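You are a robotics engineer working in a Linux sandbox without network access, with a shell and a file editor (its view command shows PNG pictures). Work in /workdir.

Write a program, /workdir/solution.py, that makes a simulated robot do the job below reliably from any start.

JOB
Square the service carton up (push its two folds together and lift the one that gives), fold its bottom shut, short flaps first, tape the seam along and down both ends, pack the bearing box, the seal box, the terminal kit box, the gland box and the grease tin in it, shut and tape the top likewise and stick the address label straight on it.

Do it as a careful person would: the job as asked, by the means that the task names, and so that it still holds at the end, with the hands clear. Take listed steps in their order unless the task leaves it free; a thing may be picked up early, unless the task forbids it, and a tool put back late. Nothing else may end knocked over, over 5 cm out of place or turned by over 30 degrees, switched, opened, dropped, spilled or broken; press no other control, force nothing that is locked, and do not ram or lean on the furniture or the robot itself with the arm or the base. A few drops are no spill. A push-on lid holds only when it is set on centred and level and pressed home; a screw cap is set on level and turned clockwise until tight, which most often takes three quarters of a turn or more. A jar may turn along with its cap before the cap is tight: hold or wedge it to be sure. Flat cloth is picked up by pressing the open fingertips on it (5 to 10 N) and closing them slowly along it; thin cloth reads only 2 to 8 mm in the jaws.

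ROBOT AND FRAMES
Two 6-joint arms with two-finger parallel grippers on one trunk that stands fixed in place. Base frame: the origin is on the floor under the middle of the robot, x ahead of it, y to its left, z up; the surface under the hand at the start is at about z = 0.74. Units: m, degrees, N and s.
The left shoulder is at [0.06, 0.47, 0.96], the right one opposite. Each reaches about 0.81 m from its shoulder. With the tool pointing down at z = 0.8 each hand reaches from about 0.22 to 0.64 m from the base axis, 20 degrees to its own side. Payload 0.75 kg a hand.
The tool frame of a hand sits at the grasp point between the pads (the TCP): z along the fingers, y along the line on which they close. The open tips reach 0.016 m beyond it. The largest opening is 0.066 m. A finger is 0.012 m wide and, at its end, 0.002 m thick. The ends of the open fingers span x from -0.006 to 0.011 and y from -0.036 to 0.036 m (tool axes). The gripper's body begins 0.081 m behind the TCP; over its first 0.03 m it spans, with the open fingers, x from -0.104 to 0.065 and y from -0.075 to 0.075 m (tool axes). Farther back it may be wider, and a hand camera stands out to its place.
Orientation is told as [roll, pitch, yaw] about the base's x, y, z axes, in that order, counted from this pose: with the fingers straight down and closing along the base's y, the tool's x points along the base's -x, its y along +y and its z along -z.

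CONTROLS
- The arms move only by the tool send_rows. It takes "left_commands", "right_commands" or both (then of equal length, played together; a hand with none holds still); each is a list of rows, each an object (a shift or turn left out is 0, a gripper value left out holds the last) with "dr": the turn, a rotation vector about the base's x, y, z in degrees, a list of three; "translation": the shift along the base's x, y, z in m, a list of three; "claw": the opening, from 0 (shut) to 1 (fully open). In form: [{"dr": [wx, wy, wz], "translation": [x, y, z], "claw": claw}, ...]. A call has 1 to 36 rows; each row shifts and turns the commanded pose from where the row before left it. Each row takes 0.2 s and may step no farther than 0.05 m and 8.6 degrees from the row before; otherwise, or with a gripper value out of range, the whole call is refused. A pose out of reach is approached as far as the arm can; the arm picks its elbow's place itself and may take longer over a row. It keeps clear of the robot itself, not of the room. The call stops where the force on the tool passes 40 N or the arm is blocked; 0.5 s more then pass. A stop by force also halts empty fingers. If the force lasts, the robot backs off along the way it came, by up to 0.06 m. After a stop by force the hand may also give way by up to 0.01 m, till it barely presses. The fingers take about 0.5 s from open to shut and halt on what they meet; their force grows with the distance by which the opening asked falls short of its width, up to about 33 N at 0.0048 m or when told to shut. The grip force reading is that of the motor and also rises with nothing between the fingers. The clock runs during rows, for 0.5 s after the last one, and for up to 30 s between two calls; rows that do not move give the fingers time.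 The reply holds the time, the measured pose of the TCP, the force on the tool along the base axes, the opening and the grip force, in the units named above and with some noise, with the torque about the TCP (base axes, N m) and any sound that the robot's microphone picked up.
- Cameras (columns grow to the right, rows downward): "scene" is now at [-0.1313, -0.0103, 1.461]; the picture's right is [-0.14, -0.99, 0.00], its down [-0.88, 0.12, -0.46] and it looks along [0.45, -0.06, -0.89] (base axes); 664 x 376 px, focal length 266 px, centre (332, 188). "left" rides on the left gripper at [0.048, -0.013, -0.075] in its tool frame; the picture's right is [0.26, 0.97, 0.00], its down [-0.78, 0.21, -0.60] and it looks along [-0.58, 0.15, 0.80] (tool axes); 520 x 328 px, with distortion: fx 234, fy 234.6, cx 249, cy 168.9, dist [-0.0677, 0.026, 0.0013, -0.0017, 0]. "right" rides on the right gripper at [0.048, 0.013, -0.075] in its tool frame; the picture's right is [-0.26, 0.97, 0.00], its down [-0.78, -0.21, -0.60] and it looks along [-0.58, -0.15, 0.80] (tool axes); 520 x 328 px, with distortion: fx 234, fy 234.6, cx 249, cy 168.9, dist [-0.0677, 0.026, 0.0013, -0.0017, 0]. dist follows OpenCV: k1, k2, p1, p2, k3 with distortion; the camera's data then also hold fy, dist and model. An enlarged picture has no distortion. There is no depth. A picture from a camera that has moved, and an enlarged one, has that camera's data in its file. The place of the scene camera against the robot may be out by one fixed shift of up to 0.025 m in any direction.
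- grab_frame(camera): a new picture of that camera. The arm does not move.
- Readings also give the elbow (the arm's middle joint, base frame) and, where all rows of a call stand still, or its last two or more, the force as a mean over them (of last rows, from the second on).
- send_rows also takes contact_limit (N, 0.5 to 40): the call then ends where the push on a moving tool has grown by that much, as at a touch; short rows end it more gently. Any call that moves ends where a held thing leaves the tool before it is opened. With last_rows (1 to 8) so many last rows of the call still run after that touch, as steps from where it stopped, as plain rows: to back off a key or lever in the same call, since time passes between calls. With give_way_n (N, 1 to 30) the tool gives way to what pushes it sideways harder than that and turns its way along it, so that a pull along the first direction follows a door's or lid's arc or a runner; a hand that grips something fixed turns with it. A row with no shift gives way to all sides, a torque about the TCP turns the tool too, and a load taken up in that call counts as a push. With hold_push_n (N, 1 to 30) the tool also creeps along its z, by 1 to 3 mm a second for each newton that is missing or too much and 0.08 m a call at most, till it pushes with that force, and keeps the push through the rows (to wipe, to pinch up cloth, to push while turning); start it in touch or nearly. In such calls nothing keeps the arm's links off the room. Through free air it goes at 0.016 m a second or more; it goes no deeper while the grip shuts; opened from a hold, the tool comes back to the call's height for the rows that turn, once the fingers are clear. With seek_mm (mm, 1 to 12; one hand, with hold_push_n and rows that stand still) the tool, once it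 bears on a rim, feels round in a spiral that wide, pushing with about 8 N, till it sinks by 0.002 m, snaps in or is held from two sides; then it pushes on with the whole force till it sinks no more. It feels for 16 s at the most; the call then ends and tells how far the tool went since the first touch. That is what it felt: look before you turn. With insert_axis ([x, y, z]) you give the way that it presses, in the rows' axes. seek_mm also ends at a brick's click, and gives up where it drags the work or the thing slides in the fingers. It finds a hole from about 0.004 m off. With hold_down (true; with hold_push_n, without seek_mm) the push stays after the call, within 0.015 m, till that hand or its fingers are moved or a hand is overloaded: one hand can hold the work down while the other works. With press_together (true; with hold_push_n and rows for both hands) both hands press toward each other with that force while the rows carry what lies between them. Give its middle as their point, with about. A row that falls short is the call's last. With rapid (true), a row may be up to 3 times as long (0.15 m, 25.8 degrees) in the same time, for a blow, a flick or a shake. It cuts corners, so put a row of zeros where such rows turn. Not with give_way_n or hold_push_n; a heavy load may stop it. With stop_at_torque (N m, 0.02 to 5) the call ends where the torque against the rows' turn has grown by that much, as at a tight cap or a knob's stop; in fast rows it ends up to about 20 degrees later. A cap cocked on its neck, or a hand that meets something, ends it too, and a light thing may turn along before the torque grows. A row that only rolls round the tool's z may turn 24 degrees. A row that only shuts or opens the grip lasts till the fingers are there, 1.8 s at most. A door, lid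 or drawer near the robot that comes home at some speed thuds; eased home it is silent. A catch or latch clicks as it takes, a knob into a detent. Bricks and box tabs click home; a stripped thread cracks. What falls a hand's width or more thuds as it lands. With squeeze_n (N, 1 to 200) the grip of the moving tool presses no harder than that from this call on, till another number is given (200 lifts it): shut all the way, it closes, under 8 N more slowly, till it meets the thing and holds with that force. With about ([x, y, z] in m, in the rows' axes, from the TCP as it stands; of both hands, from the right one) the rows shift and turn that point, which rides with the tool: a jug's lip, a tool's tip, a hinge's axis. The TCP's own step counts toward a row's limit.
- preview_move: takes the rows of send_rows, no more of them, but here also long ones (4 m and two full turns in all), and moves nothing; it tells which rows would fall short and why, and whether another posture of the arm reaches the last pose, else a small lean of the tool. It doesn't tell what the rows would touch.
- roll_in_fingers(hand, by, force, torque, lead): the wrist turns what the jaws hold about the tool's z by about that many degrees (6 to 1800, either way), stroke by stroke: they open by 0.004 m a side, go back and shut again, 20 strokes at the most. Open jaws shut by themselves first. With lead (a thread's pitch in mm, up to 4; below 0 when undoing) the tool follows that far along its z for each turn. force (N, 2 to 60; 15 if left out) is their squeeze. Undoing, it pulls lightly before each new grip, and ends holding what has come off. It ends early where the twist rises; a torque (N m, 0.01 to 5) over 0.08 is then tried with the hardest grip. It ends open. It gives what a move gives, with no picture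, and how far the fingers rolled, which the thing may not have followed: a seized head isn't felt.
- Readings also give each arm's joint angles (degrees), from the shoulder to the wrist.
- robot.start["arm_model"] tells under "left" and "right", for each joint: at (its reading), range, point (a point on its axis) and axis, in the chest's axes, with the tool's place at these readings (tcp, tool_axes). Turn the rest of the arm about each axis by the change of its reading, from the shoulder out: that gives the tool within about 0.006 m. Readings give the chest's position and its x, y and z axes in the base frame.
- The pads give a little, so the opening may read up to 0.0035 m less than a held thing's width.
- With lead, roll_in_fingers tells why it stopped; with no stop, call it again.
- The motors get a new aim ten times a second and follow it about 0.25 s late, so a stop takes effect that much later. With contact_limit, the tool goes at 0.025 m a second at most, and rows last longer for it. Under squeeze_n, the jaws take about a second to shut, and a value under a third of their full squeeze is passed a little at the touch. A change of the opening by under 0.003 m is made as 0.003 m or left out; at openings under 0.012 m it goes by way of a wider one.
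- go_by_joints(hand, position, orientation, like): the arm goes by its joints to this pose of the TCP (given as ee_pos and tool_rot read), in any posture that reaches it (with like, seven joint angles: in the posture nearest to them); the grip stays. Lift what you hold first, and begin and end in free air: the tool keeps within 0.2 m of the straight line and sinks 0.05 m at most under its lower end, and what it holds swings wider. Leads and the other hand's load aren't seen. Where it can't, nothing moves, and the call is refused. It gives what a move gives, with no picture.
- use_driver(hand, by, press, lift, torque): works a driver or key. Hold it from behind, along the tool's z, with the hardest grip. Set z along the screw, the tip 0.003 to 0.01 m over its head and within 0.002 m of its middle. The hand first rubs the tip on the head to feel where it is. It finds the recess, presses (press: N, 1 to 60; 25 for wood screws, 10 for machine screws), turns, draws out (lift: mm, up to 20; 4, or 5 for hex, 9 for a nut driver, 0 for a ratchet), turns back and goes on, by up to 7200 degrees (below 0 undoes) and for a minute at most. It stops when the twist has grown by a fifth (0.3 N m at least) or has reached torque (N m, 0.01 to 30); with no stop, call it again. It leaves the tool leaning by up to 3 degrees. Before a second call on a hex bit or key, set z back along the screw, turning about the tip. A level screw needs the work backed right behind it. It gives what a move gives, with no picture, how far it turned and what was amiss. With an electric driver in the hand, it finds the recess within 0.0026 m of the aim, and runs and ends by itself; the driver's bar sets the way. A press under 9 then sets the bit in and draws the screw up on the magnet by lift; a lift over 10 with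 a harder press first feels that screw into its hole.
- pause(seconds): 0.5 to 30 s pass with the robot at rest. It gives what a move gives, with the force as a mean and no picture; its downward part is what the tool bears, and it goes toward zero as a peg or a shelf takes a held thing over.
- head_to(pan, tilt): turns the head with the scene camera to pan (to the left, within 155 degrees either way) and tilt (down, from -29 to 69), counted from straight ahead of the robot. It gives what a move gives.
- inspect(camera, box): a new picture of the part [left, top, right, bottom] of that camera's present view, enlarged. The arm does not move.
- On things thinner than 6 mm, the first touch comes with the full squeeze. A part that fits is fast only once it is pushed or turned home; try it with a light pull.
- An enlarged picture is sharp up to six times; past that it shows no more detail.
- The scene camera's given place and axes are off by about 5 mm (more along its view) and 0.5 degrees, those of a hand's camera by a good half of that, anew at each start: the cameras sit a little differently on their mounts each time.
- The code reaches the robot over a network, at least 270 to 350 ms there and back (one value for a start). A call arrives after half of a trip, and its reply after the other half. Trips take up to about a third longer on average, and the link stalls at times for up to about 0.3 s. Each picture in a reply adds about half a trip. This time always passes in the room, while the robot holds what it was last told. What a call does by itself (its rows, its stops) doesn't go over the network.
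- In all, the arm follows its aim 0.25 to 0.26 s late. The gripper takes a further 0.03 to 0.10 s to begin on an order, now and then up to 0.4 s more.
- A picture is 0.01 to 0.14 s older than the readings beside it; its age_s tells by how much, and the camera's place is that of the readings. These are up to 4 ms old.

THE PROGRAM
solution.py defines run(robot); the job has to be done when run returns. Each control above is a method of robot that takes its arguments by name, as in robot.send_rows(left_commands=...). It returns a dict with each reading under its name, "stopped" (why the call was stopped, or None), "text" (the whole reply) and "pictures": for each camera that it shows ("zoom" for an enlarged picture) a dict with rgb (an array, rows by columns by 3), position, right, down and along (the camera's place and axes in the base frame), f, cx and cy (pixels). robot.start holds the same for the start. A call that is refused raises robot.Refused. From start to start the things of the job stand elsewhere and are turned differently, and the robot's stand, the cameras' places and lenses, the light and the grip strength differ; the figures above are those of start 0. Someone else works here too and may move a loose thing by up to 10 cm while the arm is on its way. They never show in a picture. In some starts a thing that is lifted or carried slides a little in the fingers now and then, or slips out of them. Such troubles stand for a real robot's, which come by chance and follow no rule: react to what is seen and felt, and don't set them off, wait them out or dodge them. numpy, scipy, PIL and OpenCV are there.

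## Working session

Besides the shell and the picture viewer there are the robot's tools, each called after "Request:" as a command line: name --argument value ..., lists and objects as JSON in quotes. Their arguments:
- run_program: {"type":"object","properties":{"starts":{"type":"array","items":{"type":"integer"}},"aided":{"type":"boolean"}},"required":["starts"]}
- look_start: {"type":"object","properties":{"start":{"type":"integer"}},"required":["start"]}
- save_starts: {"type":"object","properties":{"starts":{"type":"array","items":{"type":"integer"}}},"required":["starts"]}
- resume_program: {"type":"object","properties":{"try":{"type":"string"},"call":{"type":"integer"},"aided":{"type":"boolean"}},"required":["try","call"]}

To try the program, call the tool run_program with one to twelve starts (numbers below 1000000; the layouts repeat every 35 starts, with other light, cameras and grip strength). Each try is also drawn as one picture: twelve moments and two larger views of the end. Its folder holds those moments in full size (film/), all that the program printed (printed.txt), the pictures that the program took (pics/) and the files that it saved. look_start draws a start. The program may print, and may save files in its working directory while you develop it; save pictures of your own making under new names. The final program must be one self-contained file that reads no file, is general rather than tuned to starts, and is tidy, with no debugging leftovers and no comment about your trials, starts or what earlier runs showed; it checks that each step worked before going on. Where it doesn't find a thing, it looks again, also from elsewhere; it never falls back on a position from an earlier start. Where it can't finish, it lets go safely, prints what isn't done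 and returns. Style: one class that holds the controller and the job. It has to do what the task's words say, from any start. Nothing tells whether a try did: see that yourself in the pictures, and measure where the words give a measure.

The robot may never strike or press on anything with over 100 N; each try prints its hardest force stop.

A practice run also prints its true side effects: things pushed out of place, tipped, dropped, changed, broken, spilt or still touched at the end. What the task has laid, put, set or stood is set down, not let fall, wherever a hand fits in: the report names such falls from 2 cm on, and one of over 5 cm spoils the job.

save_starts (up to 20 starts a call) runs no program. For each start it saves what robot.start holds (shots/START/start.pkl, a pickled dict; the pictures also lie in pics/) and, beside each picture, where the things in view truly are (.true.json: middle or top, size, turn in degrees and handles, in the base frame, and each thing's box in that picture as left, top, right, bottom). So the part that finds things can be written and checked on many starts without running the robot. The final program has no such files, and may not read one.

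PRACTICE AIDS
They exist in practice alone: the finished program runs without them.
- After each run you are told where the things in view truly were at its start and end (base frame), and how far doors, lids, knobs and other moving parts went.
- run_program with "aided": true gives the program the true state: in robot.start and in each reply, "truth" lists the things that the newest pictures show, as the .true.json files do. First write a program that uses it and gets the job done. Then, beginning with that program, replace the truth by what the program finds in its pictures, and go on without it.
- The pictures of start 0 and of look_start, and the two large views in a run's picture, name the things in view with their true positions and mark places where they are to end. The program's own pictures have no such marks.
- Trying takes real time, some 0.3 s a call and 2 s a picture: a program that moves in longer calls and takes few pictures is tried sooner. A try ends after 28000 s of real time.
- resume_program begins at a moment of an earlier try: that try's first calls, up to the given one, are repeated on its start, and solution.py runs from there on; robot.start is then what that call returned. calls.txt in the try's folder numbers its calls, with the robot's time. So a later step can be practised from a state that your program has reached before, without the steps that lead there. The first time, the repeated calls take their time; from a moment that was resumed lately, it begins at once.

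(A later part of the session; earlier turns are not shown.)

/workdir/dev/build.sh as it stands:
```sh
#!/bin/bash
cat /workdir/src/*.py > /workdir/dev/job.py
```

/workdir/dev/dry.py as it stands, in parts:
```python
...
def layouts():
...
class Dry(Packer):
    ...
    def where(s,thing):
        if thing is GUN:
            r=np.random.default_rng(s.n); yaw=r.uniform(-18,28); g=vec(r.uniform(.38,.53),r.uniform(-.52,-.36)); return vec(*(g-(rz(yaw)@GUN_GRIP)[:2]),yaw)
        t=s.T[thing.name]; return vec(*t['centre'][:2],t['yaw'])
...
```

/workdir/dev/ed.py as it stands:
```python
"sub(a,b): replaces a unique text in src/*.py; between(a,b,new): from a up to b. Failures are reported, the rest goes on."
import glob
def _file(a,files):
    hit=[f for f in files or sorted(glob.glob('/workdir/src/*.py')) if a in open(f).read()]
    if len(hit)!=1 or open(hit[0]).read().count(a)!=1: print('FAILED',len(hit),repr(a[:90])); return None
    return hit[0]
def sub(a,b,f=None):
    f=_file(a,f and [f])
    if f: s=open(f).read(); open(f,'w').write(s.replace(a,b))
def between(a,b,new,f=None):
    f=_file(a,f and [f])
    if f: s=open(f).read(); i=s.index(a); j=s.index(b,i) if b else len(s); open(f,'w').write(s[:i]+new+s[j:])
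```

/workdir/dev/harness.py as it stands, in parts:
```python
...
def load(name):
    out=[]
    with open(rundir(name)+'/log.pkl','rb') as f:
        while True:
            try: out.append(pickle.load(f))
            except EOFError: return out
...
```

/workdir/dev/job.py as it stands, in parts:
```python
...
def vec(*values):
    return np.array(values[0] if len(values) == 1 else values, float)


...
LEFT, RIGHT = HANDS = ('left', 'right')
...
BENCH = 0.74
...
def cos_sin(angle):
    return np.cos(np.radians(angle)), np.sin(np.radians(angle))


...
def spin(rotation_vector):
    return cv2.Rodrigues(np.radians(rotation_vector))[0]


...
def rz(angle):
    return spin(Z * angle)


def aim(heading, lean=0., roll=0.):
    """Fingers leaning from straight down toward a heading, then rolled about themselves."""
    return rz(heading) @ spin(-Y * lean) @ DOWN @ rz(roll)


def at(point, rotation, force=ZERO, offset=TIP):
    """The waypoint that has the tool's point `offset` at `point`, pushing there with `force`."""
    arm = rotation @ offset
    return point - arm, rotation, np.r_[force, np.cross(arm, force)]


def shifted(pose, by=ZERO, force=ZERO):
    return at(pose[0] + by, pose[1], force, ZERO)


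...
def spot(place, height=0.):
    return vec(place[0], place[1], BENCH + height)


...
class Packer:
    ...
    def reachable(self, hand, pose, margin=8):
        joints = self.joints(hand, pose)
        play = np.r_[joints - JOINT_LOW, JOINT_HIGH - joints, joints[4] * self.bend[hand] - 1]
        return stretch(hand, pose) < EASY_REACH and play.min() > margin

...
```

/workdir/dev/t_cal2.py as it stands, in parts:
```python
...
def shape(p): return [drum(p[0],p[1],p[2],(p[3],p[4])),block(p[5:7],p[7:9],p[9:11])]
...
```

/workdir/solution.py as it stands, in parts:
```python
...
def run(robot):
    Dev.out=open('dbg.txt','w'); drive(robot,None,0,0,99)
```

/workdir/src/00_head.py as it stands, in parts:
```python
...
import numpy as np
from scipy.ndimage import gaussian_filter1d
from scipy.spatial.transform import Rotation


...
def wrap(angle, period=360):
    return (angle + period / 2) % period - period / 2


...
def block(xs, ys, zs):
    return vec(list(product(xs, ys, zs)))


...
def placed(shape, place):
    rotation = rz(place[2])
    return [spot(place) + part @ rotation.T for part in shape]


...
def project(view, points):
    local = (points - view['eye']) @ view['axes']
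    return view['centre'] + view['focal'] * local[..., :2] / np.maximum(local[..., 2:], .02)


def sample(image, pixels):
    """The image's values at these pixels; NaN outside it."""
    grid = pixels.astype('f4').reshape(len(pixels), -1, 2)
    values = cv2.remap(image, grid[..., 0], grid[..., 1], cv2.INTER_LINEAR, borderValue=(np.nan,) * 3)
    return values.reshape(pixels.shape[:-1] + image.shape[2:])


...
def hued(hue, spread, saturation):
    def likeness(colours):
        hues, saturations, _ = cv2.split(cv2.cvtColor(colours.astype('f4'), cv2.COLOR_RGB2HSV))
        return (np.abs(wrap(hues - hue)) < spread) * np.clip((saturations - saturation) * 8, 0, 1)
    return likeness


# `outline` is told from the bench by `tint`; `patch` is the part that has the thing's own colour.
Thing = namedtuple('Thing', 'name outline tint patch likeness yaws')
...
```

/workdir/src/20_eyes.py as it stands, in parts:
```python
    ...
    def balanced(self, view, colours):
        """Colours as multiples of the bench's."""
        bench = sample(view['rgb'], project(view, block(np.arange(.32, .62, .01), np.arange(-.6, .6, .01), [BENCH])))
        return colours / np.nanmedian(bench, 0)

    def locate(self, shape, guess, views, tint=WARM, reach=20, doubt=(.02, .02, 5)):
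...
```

View /workdir/dev/v.png

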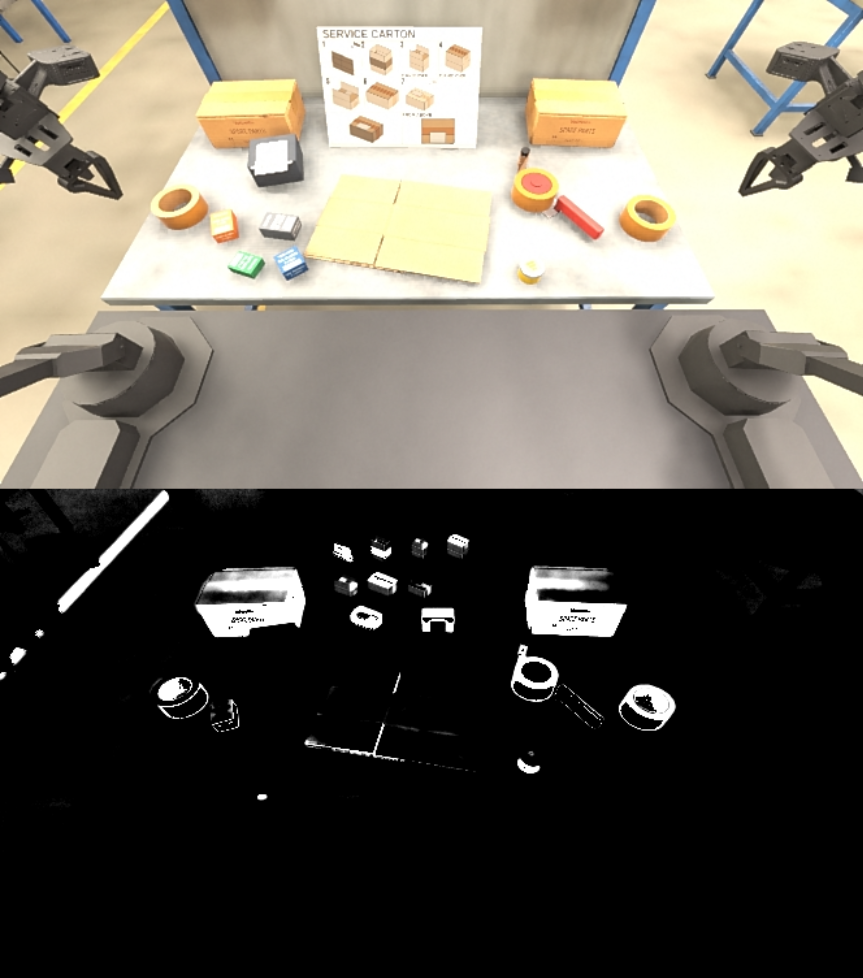

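```bash
cd /workdir; cat > dev/t_slot.py <<'E'
import sys; sys.path.insert(0,'/workdir/dev')
from job import *
def cloud(o):
    P=[]
    for s in (-1,1):
        for b in np.arange(0,.088,.008):
            for y in (o/2+.07*b,min(o/2+.002+.45*b,.075)):
                for x in (-1,0,1): P.append((x*min(.006+.32*b,.028),s*y,.016-b))
    P+=list(product((-.022,.022),np.linspace(-.075,.075,11),(-.072,-.1)))+list(product((.04,.065),(-.027,0,.027),(-.065,-.078,-.092)))
    P+=list(product((-.05,-.07,-.09,-.115),(-.022,0,.022),(-.1,-.12,-.145)))+list(product((-.04,0,.04),(-.04,0,.04),np.arange(-.11,-.3,-.015)))
    return vec(P)
def inside(P,B=-44):
    u,w,z=P.T; c,s=cos_sin(B)
    d=[np.maximum(.12-abs(u),z-.184),np.maximum(.085-w,z-.187)]
    r=-(w+.087)*-s+(z-.104)*c; n=(w+.087)*c+(z-.104)*-s
    d.append(np.where(z<.104,w+.085,np.maximum(n-.002,r-.086)))
    # beyond the short flaps' side edges
    d[0]=np.maximum(d[0],np.where(z>.104,-w-.085,-1))
    return min(x.min() for x in d)
if __name__=='__main__':
  for name,W,H,u,w in (('bearing',.052,.034,.034,-.02),('bearing',.052,.034,.034,-.035),('seal',.045,.024,-.04,-.04),('terminal',.05,.036,-.029,-.04),('gland',.048,.032,.034,-.045),('push',0,.034,.034,0.),('push',0,.034,.034,-.01)):
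    for slide in (-.012,0,.012):
        out=[]
        for lean in range(-5,36,5):
            m=9
            for up in (0,.02,.04,.06,.09):
                p=at(vec(u,w-slide,.008+H-.013+up),aim(-90,lean)); m=min(m,inside(p[0]+cloud(W+.01 if W else 0)@p[1].T))
            out.append(f'{lean}:{m*1e3:.0f}')
        print(name,w,slide,*out)
  for h in (45,60,75,90,105,120,135):
    out=[]
    for lean in range(10,50,5):
        m=9
        for up in (0,.02,.04,.06,.09):
            p=at(vec(-.03,.04,.008+.037-.013+up),aim(h,lean)); m=min(m,inside(p[0]+cloud(.06)@p[1].T))
        out.append(f'{lean}:{m*1e3:.0f}')
    print('tin',h,*out)
  for h in (-45,-60,-75,-90,-105,-120,-135):
    out=[]
    for lean in range(-40,10,5):
        m=9
        for up in (0,.02,.04,.06,.09):
            p=at(vec(-.03,.04,.008+.037-.013+up),aim(h,lean)); m=min(m,inside(p[0]+cloud(.06)@p[1].T))
        out.append(f'{lean}:{m*1e3:.0f}')
    print('tin',h,*out)
E
python3 dev/t_slot.py
```

```text
bearing -0.02 -0.012 -5:-14 0:1 5:11 10:10 15:2 20:-5 25:-16 30:-27 35:-38
bearing -0.02 0 -5:-22 0:-8 5:6 10:11 15:11 20:4 25:-6 30:-17 35:-29
bearing -0.02 0.012 -5:-16 0:-15 5:-2 10:11 15:11 20:11 25:2 30:-11 35:-22
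bearing -0.035 -0.012 -5:-22 0:-10 5:4 10:11 15:11 20:7 25:-6 30:-17 35:-29
bearing -0.035 0 -5:-14 0:-13 5:-5 10:10 15:11 20:11 25:5 30:-8 35:-19
bearing -0.035 0.012 -5:-21 0:-9 5:-5 10:1 15:11 20:11 25:11 30:-3 35:-16
seal -0.04 -0.012 -5:-26 0:-21 5:-7 10:5 15:5 20:5 25:-3 30:-15 35:-26
seal -0.04 0 -5:-24 0:-16 5:-15 10:-1 15:5 20:5 25:4 30:-10 35:-23
seal -0.04 0.012 -5:-25 0:-20 5:-9 10:-10 15:4 20:5 25:5 30:-1 35:-14
terminal -0.04 -0.012 -5:-17 0:-12 5:2 10:16 15:16 20:12 25:-2 30:-15 35:-26
terminal -0.04 0 -5:-16 0:-8 5:-7 10:7 15:16 20:16 25:9 30:-3 35:-14
terminal -0.04 0.012 -5:-16 0:-12 5:0 10:-1 15:13 20:16 25:16 30:2 35:-11
gland -0.045 -0.012 -5:-16 0:-16 5:-5 10:10 15:11 20:11 25:3 30:-10 35:-21
gland -0.045 0 -5:-22 0:-9 5:-8 10:1 15:11 20:11 25:9 30:-5 35:-18
gland -0.045 0.012 -5:-15 0:-16 5:-5 10:-1 15:6 20:11 25:11 30:7 35:-6
push 0.0 -0.012 -5:1 0:8 5:-1 10:-10 15:-18 20:-25 25:-32 30:-40 35:-49
push 0.0 0 -5:-8 0:6 5:11 10:2 15:-6 20:-13 25:-20 30:-30 35:-41
push 0.0 0.012 -5:-17 0:-2 5:11 10:11 15:6 20:-1 25:-12 30:-23 35:-34
push -0.01 -0.012 -5:-6 0:8 5:9 10:0 15:-8 20:-15 25:-22 30:-30 35:-41
push -0.01 0 -5:-15 0:-1 5:11 10:11 15:4 20:-3 25:-14 30:-25 35:-36
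push -0.01 0.012 -5:-23 0:-9 5:5 10:11 15:11 20:6 25:-6 30:-17 35:-29
tin 45 10:-21 15:-13 20:-7 25:-14 30:-23 35:-31 40:-38 45:-44
tin 60 10:-25 15:-15 20:-7 25:-9 30:-13 35:-17 40:-21 45:-24
tin 75 10:-25 15:-16 20:-7 25:-1 30:-2 35:-4 40:-6 45:-9
tin 90 10:-23 15:-13 20:-7 25:-1 30:3 35:10 40:6 45:-4
tin 105 10:-25 15:-16 20:-7 25:-1 30:3 35:7 40:3 45:-9
tin 120 10:-25 15:-15 20:-7 25:-1 30:3 35:10 40:7 45:-6
tin 135 10:-21 15:-13 20:-7 25:-1 30:3 35:10 40:-1 45:-14
tin -45 -40:-26 -35:-22 -30:-9 -25:-2 -20:-2 -15:-8 -10:-13 -5:-18 0:-24 5:-31
tin -60 -40:-52 -35:-48 -30:-31 -25:-19 -20:-14 -15:-5 -10:-12 -5:-18 0:-25 5:-33
tin -75 -40:-66 -35:-61 -30:-43 -25:-29 -20:-23 -15:-6 -10:-10 -5:-18 0:-25 5:-34
tin -90 -40:-67 -35:-62 -30:-43 -25:-28 -20:-23 -15:-5 -10:-5 -5:-13 0:-20 5:-29
tin -105 -40:-66 -35:-61 -30:-43 -25:-29 -20:-23 -15:-6 -10:-10 -5:-18 0:-25 5:-34
tin -120 -40:-52 -35:-48 -30:-31 -25:-19 -20:-14 -15:-5 -10:-12 -5:-18 0:-25 5:-33
tin -135 -40:-61 -35:-57 -30:-44 -25:-34 -20:-31 -15:-29 -10:-22 -5:-18 0:-24 5:-31
```

```bash
cd /workdir; cat > dev/t_pick.py <<'E'
import sys; sys.path.insert(0,'/workdir/dev')
from dry import *
from t_slot import cloud
def clear(P,obs):
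    return min(np.max(np.c_[np.abs(((P-spot(pl))@rz(pl[2]))[:,:2])-half[:2],P[:,2]-BENCH-half[2]],1).min() for pl,half in obs)
names=['bearing box','seal box','terminal kit box','gland box','grease tin']
for n,T in layouts().items():
    if not all(k in T for k in names+['address label']): print(n,'missing',[k for k in names+['address label'] if k not in T]); continue
    s=Dry(T); pl=lambda t:vec(*t['centre'][:2],t['yaw']); x0=T['service carton']['centre'][0] if 'service carton' in T else .45
    site=vec(max(.39,x0-.05),-.05,-25); L=pl(T['address label']); F=L+np.r_[(rz(L[2])@Y*.026)[:2],0]
    fixed=[(site,vec(.124,.089,.187)),(site+np.r_[(rz(-25)@Y*-.12)[:2],0],vec(.12,.03,.165)),(F,vec(.06,.059,.075)),(vec(0,0,0),vec(.18,.8,.093))]
    if 'parcel tape roll' in T: fixed.append((pl(T['parcel tape roll']),vec(.05,.05,.048)))
    out=[]
    for i,name in enumerate(names):
        t=T[name]; p=pl(t); W,Ln,H=t['size']; obs=fixed+[(pl(T[m]),vec(T[m]['size'])*(.5,.5,1)) for m in names[i+1:]]; hand=LEFT if i<4 else RIGHT; C=cloud(W+.01)
        def best(leans,offs=(0,),sides=(0,),slides=(0,)):
            b=(-1,)
            for turn,lean,off,side,slide in product(range(0,360,(90,180,180,180,20)[i]),leans,offs,sides,slides):
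                h=p[2]+90+turn; w=at(spot(p,H-.013)+rz(h)@X*slide,rz(h+off)@spin(X*side)@aim(0,lean))
                if s.reachable(hand,w) and s.reachable(hand,shifted(w,Z*.06)): b=max(b,(min(.012,clear(w[0]+C@w[1].T,obs)),-abs(off)-abs(side)-abs(slide),lean,off,side))
            return b
        b=best((13,18,23) if i<4 else (33,36,39)); o=f'{b[0]*1e3:.0f}'
        if b[0]<.003:
            b=best((0,10,20,30,40,50,60),(-20,0,20),(-20,0,20),(-.012,0,.012)); o+=f'->{b[0]*1e3:.0f}{b[2:]} d{np.hypot(p[0]-.06,abs(p[1])-.47):.2f}'
        out.append(o)
    print(n,' | '.join(out))
E
python3 dev/t_pick.py
```

```text
0 12 | 12 | 12 | 12 | 12
1 12 | 12 | 12 | 12 | 12
2 12 | 12 | 12 | 12 | 7
3 12 | 12 | 12 | 12 | 12
4 -8->12(0, 0, 20) d0.43 | 12 | 12 | 12 | 12
5 12 | 12 | 4 | 12 | 12
6 12 | 12 | -1000->12(40, -20, -20) d0.68 | 12 | 12
7 12 | 12 | -1000->12(50, 0, 0) d0.64 | 12 | 12
8 12 | 12 | 12 | 12 | 12
9 12 | 12 | 12 | 12 | 12
10 12 | 12 | 12 | -1000->12(10, 0, -20) d0.61 | 12
11 12 | 12 | 12 | 12 | 12
12 12 | 12 | 12 | 12 | 12
13 12 | 12 | 12 | 12 | 12
14 12 | 12 | 12 | -1000->12(40, 0, 20) d0.57 | 12
15 12 | 12 | 12 | 12 | 10
16 10 | 12 | 12 | 12 | 12
17 12 | 12 | 12 | 12 | 12
18 12 | 12 | 12 | 12 | 12
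19 12 | 12 | 9 | 12 | 12
20 12 | 12 | 12 | 12 | 12
21 12 | 12 | 12 | 12 | 12
22 12 | 12 | 12 | 12 | 12
23 12 | 12 | 12 | 12 | 12
24 12 | 12 | 12 | 12 | 12
```

```bash
cd /workdir; PYTHONPATH=dev python3 - <<'E'
from ed import *
sub("from scipy.ndimage import gaussian_filter1d\n","from scipy.ndimage import gaussian_filter1d\nfrom scipy.optimize import minimize\n")
sub('''# `outline` is told from the bench''','''def grey(colours):
    return np.clip(2 - 8 * np.ptp(colours, axis=-1) / (colours.max(-1) + 1e-3), 0, 1)


def print_shades(item, points):
    """The shade that an item's top has at these points of it."""
    shades = np.zeros(points.shape[:-1])
    for half, low, high, shade in item.marks:
        inside = np.minimum(half * item.size[0] - np.abs(points[..., 0]),
                            (high - low) / 2 * item.size[1] - np.abs(points[..., 1] - (high + low) / 2 * item.size[1]))
        shades += (shade - shades) * np.clip(.5 + inside / .002, 0, 1)
    return shades


def fit_print(view, item, top, doubt):
    """Tunes the values of `top` (values -> pose of the item's top) until its print lies on the picture's.

    Gives the values and the likeness, up to 1.
    """
    points = block(*(np.linspace(-.47, .47, 60) * item.size[axis] for axis in (0, 1)), [0])
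    shades, image = print_shades(item, points), cv2.GaussianBlur(view['rgb'] @ item.tint.astype('f4'), (0, 0), 1)

    def cost(change):
        origin, axes = top(change * doubt)
        seen = sample(image, project(view, origin + points @ axes.T))
        shown = ~np.isnan(seen)
        return .003 * change @ change - (np.corrcoef(seen[shown], shades[shown])[0, 1] if shown.mean() > .6 else 0)

    steps = np.eye(len(doubt))
    start = min(np.r_[steps * 0, steps, -steps, steps * 2, steps * -2], key=cost)
    best = minimize(cost, start, method='Nelder-Mead', options=dict(initial_simplex=np.r_[[start], start + steps / 2], xatol=.02))
    return best.x * doubt, -best.fun


# The `marks` on an item's top show in `tint`; each is (half width, from, to, shade), in parts of the top's size.
Item = namedtuple('Item', 'name size tint likeness marks')
BOX_PRINT = (.35, .29, .39, .5), (.42, .04, .16, .45), (.3, -.13, -.02, .45), (.36, -.445, -.23, 1), (.27, -.41, -.27, .55)
BEARINGS = Item('bearing box', vec(.052, .052, .034), X, hued(212, 25, .2), BOX_PRINT)
SEALS = Item('seal box', vec(.045, .06, .024), X, hued(140, 35, .2), BOX_PRINT)
TERMINALS = Item('terminal kit box', vec(.05, .078, .036), Y, grey, BOX_PRINT)
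GLANDS = Item('gland box', vec(.048, .07, .032), Z, hued(25, 20, .2), BOX_PRINT)
TIN = Item('grease tin', vec(.051, .051, .037), vec(.4, .4, -1), hued(55, 20, .12), [(.33, -.3, .3, 1)])
LABEL = Item('address label', vec(.092, .13, .075), Z, grey,
             ((.413, -.438, .438, 1), (.33, .33, .39, .7), (.3, -.07, .18, .85), (.29, -.32, -.17, .55)))

# `outline` is told from the bench''')
sub('''        bench = sample(view['rgb'], project(view, block(np.arange(.32, .62, .01), np.arange(-.6, .6, .01), [BENCH])))
        return colours / np.nanmedian(bench, 0)
''','''        seen = sample(view['rgb'], project(view, block(np.arange(.32, .62, .01), np.arange(-.5, .5, .01), [BENCH])))
        low, high = np.nanpercentile(seen[:, 2], (70, 90))      # card and shadows are less blue than the bench
        return colours / np.median(seen[(low <= seen[:, 2]) & (seen[:, 2] <= high)], 0)

    def search_print(self, view, item, around, half_size, cell=.002):
        """The place near `around` at which an item's colour and print show best, and how well (up to 1)."""
        xs, ys = (middle + np.arange(-half, half, cell) for middle, half in zip(around, half_size))
        ground = block(xs, ys, [BENCH + item.size[2]]).reshape(len(xs), len(ys), 3)
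        colours = np.nan_to_num(self.balanced(view, sample(view['rgb'], project(view, ground))))
        seen, like = colours @ item.tint, item.likeness(colours).astype(float)
        span = np.arange(-(half := int(np.hypot(*item.size[:2]) / 2 / cell)), half + 1) * cell
        best = (-1, None)
        for yaw in range(0, 360, 6):
            points = block(span, span, [0]).reshape(len(span), -1, 3) @ rz(yaw)
            top = np.all(np.abs(points) < item.size * .47, axis=2)
            top, shades = top / top.sum(), print_shades(item, points)
            own = top * (shades > .5 if item in (TIN, LABEL) else shades < .1)
            shades -= (shades * top).sum()
            spread = cv2.filter2D(seen ** 2, -1, top) - cv2.filter2D(seen, -1, top) ** 2 + .002
            match = (cv2.filter2D(seen, -1, shades * top) / np.sqrt(spread * (shades ** 2 * top).sum())
                     * np.minimum(cv2.filter2D(like, -1, own / own.sum()) * 1.4, 1))
            i, j = np.unravel_index(match.argmax(), match.shape)
            best = max(best, (match[i, j], (xs[i], ys[j], yaw)))
        return vec(best[1]), best[0]

    def locate_print(self, view, item, place):
        change, match = fit_print(view, item, lambda values: (spot(place + values, item.size[2]), rz(place[2] + values[2])),
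                                  vec(.004, .004, 4))
        return place + change, match
''')
E
sed -i 's/^Item = namedtuple/Item = namedtuple/' src/00_head.py
cat > dev/t_print.py <<'E'
import sys; sys.path.insert(0,'/workdir/dev')
import subprocess; subprocess.run('/workdir/dev/build.sh')
from post import *
D=pickle.load(open('/workdir/dev/items.pkl','rb')); s=Packer.__new__(Packer)
for n,d in D.items():
    o=[]
    for it in (BEARINGS,SEALS,TERMINALS,GLANDS,TIN,LABEL):
        t=d['truth'][it.name]; T=vec(*t['centre'][:2],t['yaw'])+d['off']*(1,1,0); t0=time.time()
        v=d['right' if it is TIN else 'left']; p,m=s.search_print(v,it,vec(.47,-.3 if it is TIN else .3),(.28,.33))
        p1,m1=s.locate_print(v,it,p); p2,m2=s.locate_print(d[it.name][1],it,p1)
        e=lambda p:'%.0f,%.0f,%.0f'%(*(p-T)[:2]*1e3,wrap(p[2]-T[2],90 if it is TIN else 360))
        # best false match
        v2=dict(v,rgb=v['rgb'].copy()); px=project(v,placed([block(*[(-x*.6,x*.6) for x in it.size[:2]],(0,it.size[2]))],T)[0]); cv2.fillConvexPoly(v2['rgb'],cv2.convexHull(px.astype('i4')),[float(x) for x in np.nanmedian(v['rgb'],(0,1))])
        f=s.search_print(v2,it,vec(.47,-.3 if it is TIN else .3),(.28,.33))[1]
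        o.append(f'{m:.2f}/{f:.2f} {m1:.2f} {e(p1)} {m2:.2f} {e(p2)}')
    print(n,' | '.join(o),'%.1f'%(time.time()-t0))
E
sed -i 's/item in (TIN, LABEL)/item.marks is not BOX_PRINT/' src/20_eyes.py; python3 dev/t_print.py
```

```text
3 0.86/0.00 0.89 -2,1,0 0.91 2,2,0 | 0.89/-0.00 0.89 -1,1,-0 0.92 4,-1,-0 | 0.82/0.60 0.87 -2,1,0 0.83 1,0,0 | 0.86/0.46 0.89 -2,2,0 0.90 3,1,1 | 0.45/0.45 0.47 266,-41,-24 0.38 268,-32,-18 | 0.83/0.48 0.92 -0,-0,0 0.81 2,-2,1 3.5
12 0.85/-0.00 0.89 -0,-1,-0 0.92 4,2,-1 | 0.84/-0.00 0.90 -0,-1,-1 0.91 6,2,-1 | 0.82/0.57 0.88 -1,-0,-1 0.84 4,2,-1 | 0.88/0.50 0.88 0,0,0 0.90 6,3,0 | 0.97/0.24 0.98 -1,0,-1 0.97 -2,1,-1 | 0.89/0.50 0.94 0,-1,-0 0.89 6,-1,-0 3.3
16 0.85/0.55 0.90 -2,-1,1 0.92 3,0,1 | 0.78/-0.00 0.86 -5,1,1 0.90 1,-1,1 | 0.76/0.57 0.87 -3,0,0 0.84 4,1,1 | 0.81/0.52 0.88 -4,-1,1 0.87 1,-1,1 | 0.95/0.22 0.97 3,-2,1 0.93 5,-2,0 | 0.83/0.57 0.95 -3,2,0 0.89 4,-1,1 3.5
23 0.87/0.00 0.91 -1,0,1 0.91 1,1,1 | 0.89/-0.00 0.92 -2,-0,-0 0.91 1,1,1 | 0.79/0.57 0.88 -1,0,0 0.84 0,0,1 | 0.85/0.53 0.86 -3,-0,0 0.91 2,0,1 | 0.95/0.09 0.98 4,-1,1 0.99 4,-1,1 | 0.87/0.56 0.95 -3,1,0 0.91 2,-1,1 3.7
10 0.77/0.22 0.90 -2,-1,1 0.93 -0,0,1 | 0.77/-0.00 0.90 -4,-0,0 0.93 -2,1,0 | 0.69/0.58 0.86 -4,0,0 0.87 -2,1,1 | 0.81/0.47 0.83 -5,1,0 0.86 -2,1,0 | 0.95/0.04 0.97 3,-3,1 0.97 3,-1,1 | 0.77/0.51 0.94 -3,2,1 0.91 -1,2,0 3.5
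5 0.82/0.54 0.90 -6,0,-0 0.91 1,-0,-0 | 0.81/0.01 0.89 -6,1,0 0.93 1,-0,-0 | 0.71/0.66 0.88 -4,2,1 0.87 1,0,1 | 0.81/0.53 0.84 -3,3,0 0.89 2,-1,-0 | 0.91/0.07 0.94 -2,-1,0 0.95 1,-1,1 | 0.70/0.55 0.89 -1,3,0 0.94 3,-1,0 4.3
14 0.82/0.55 0.88 0,1,0 0.92 4,-0,-0 | 0.88/-0.00 0.91 0,1,0 0.91 5,-0,0 | 0.85/0.57 0.88 0,-0,-1 0.84 6,-1,-0 | 0.84/0.46 0.84 -1,-0,1 0.72 6,-2,-1 | 0.97/0.05 0.98 -1,-0,-0 0.98 -1,1,-1 | 0.88/0.55 0.94 -1,-0,-0 0.92 5,-4,-0 3.6
```

```bash
cd /workdir; cat > dev/t_print2.py <<'E'
import sys; sys.path.insert(0,'/workdir/dev')
import subprocess; subprocess.run('/workdir/dev/build.sh')
from post import *
D=pickle.load(open('/workdir/dev/items.pkl','rb')); s=Packer.__new__(Packer)
for n,d in D.items():
    o=[]
    for it in (BEARINGS,SEALS,TERMINALS,GLANDS,TIN,LABEL):
        t=d['truth'][it.name]; T=vec(*t['centre'][:2],t['yaw'])+d['off']*(1,1,0)
        r=[]
        for v in d[it.name]:
            p,_=s.locate_print(v,it,T)
            c,m=fit_print(v,it,lambda x:(spot(p+x[:3],it.size[2]+x[3]),rz(p[2]+x[2])),vec(.003,.003,2,.006)); r.append((p+c[:3]-T,c[3]))
        o.append('%.0f,%.0f,z%.1f'%(*r[1][0][:2]*1e3,r[1][1]*1e3))
    it=TERMINALS; t=d['truth'][it.name]; T=vec(*t['centre'][:2],t['yaw']); v=d['left']
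    v2=dict(v,rgb=v['rgb'].copy()); px=project(v,placed([block(*[(-x*.6,x*.6) for x in it.size[:2]],(0,it.size[2]))],T)[0]); cv2.fillConvexPoly(v2['rgb'],cv2.convexHull(px.astype('i4')),[float(x) for x in np.nanmedian(v['rgb'],(0,1))])
    p,m=s.search_print(v2,it,vec(.47,.3),(.28,.33)); near=min(d['truth'],key=lambda k:np.linalg.norm(vec(d['truth'][k].get('centre',(9,9)))[:2]-p[:2]))
    t=d['truth'][TIN.name]; v=d['right']; c=np.median(sample(v['rgb'],project(v,vec(*t['centre'][:2],.777)+block(*[np.linspace(-.012,.012,7)]*2,[0]))),0)
    print(n,' | '.join(o),'false',near,p,'%.2f %.2f'%(m,s.locate_print(v2,it,p)[1]),'tin',c,s.balanced(v,c))
E
python3 dev/t_print2.py
```

```text
3 2,1,z-1.1 | 4,-1,z-0.2 | 2,0,z-0.5 | 4,1,z-1.7 | 3,3,z-6.8 | 0,-2,z2.7 false seal box [  0.504   0.356 270.   ] 0.60 0.66 tin [221.189 210.523 131.   ] [1.    1.198 1.105]
12 4,1,z-1.0 | 6,2,z-0.8 | 4,2,z-0.5 | 6,4,z-1.8 | -2,1,z-1.5 | 5,-1,z0.5 false label feeder [  0.642   0.314 336.   ] 0.57 0.53 tin [235.084 204.938  59.582] [1.714 1.54  0.466]
16 3,0,z-0.4 | 1,-1,z0.1 | 4,1,z-0.4 | 1,-1,z-0.7 | 7,-2,z-4.3 | 3,-1,z1.4 false address label [ 0.608  0.172 90.   ] 0.57 0.54 tin [244.406 246.914 140.469] [1.508 1.536 0.997]
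23 1,1,z-1.4 | 1,1,z-1.4 | 1,0,z-1.2 | 2,0,z-2.3 | 4,-1,z0.2 | 0,-0,z1.8 false label feeder [0.616 0.356 0.   ] 0.57 0.57 tin [254.598 239.889  76.205] [1.597 1.533 0.593]
10 -0,-0,z-1.4 | -1,1,z-1.7 | -1,1,z-1.5 | -0,3,z-2.3 | 4,-1,z-1.5 | -2,2,z0.7 false gland box [  0.662   0.206 354.   ] 0.58 0.57 tin [252.762 231.102  89.68 ] [1.554 1.507 0.732]
5 1,-0,z-0.7 | 1,-0,z0.0 | 1,0,z0.1 | 3,-1,z-1.3 | 2,-1,z-2.4 | 1,-1,z1.2 false gland box [  0.64    0.338 264.   ] 0.66 0.72 tin [249.188 225.789  72.59 ] [1.66  1.517 0.562]
14 4,0,z0.5 | 5,0,z0.8 | 5,-1,z1.3 | 6,-2,z-0.0 | -1,1,z-0.9 | 3,-3,z1.7 false seal box [  0.41   0.25 216.  ] 0.58 0.59 tin [216.4   199.578  69.781] [1.634 1.47  0.589]
```

```bash
cd /workdir
grep -n "stopped" -r runs/*/dbg.txt | head -3; grep -h "STOP" runs/*/dbg.txt | cut -c1-330 | sed 's/\[[0-9]*\] //' | sort | uniq -c | sort -rn | head -12
```

```text
runs/007_start0/dbg.txt:10:[9] STOPPED stopped in row 11 (left hand): the force on the tool changed by as much as was asked; the commanded pose now lies on the row's line, as far along as the tool got
runs/007_start0/dbg.txt:12:[9] ["stopped in row 11 (left hand): the force on the tool changed by as much as was asked; the commanded pose now lies on the row's line, as far along as the tool got"]
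runs/007_start0/dbg.txt:27:[11] STOPPED stopped in row 14 (right hand): the force on the tool changed by as much as was asked; the commanded pose now lies on the row's line, as far along as the tool got
      5 STOPPED stopped in row 2 (right hand): the force on the tool passed its limit at 40 N (the readings are from after the stop); th
      2 STOPPED stopped in row 2 (left hand): the force on the tool passed its limit at 40 N (the readings are from after the stop); the
      1 STOPPED stopped in row 8 (right hand): the force on the tool passed its limit at 40 N (the readings are from after the stop); th
      1 STOPPED stopped in row 8 (left hand): the force on the tool passed its limit at 40 N (the readings are from after the stop); the
      1 STOPPED stopped in row 7 (right hand): the force on the tool passed its limit at 40 N (the readings are from after the stop); the commanded pose is now the measured one
      1 STOPPED stopped in row 7 (right hand): the force on the tool passed its limit at 40 N (the reading
      1 STOPPED stopped in row 7 (left hand): the force on the tool passed its limit at 41 N (the readings are from after the stop); the commanded pose is now the measured one
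      1 STOPPED stopped in row 7 (left hand): the force on the tool changed by as much as was asked; the commanded pose now lies on the row's line, as far along as the tool got
      1 STOPPED stopped in row 6 (right hand): the force on the tool passed its limit at 40 N (the readings are from after the stop); th
      1 STOPPED stopped in row 5 (left hand): the arm was blocked (hand on something outside); the commanded pose is now the measured on
      1 STOPPED stopped in row 4 (right hand): the arm was blocked (hand on something outside); the commanded pose is now the measured o
      1 STOPPED stopped in row 3 (right hand): the force on the tool passed its limit at 48 N (the readings are from after the stop); the commanded pose is now the measured one
```

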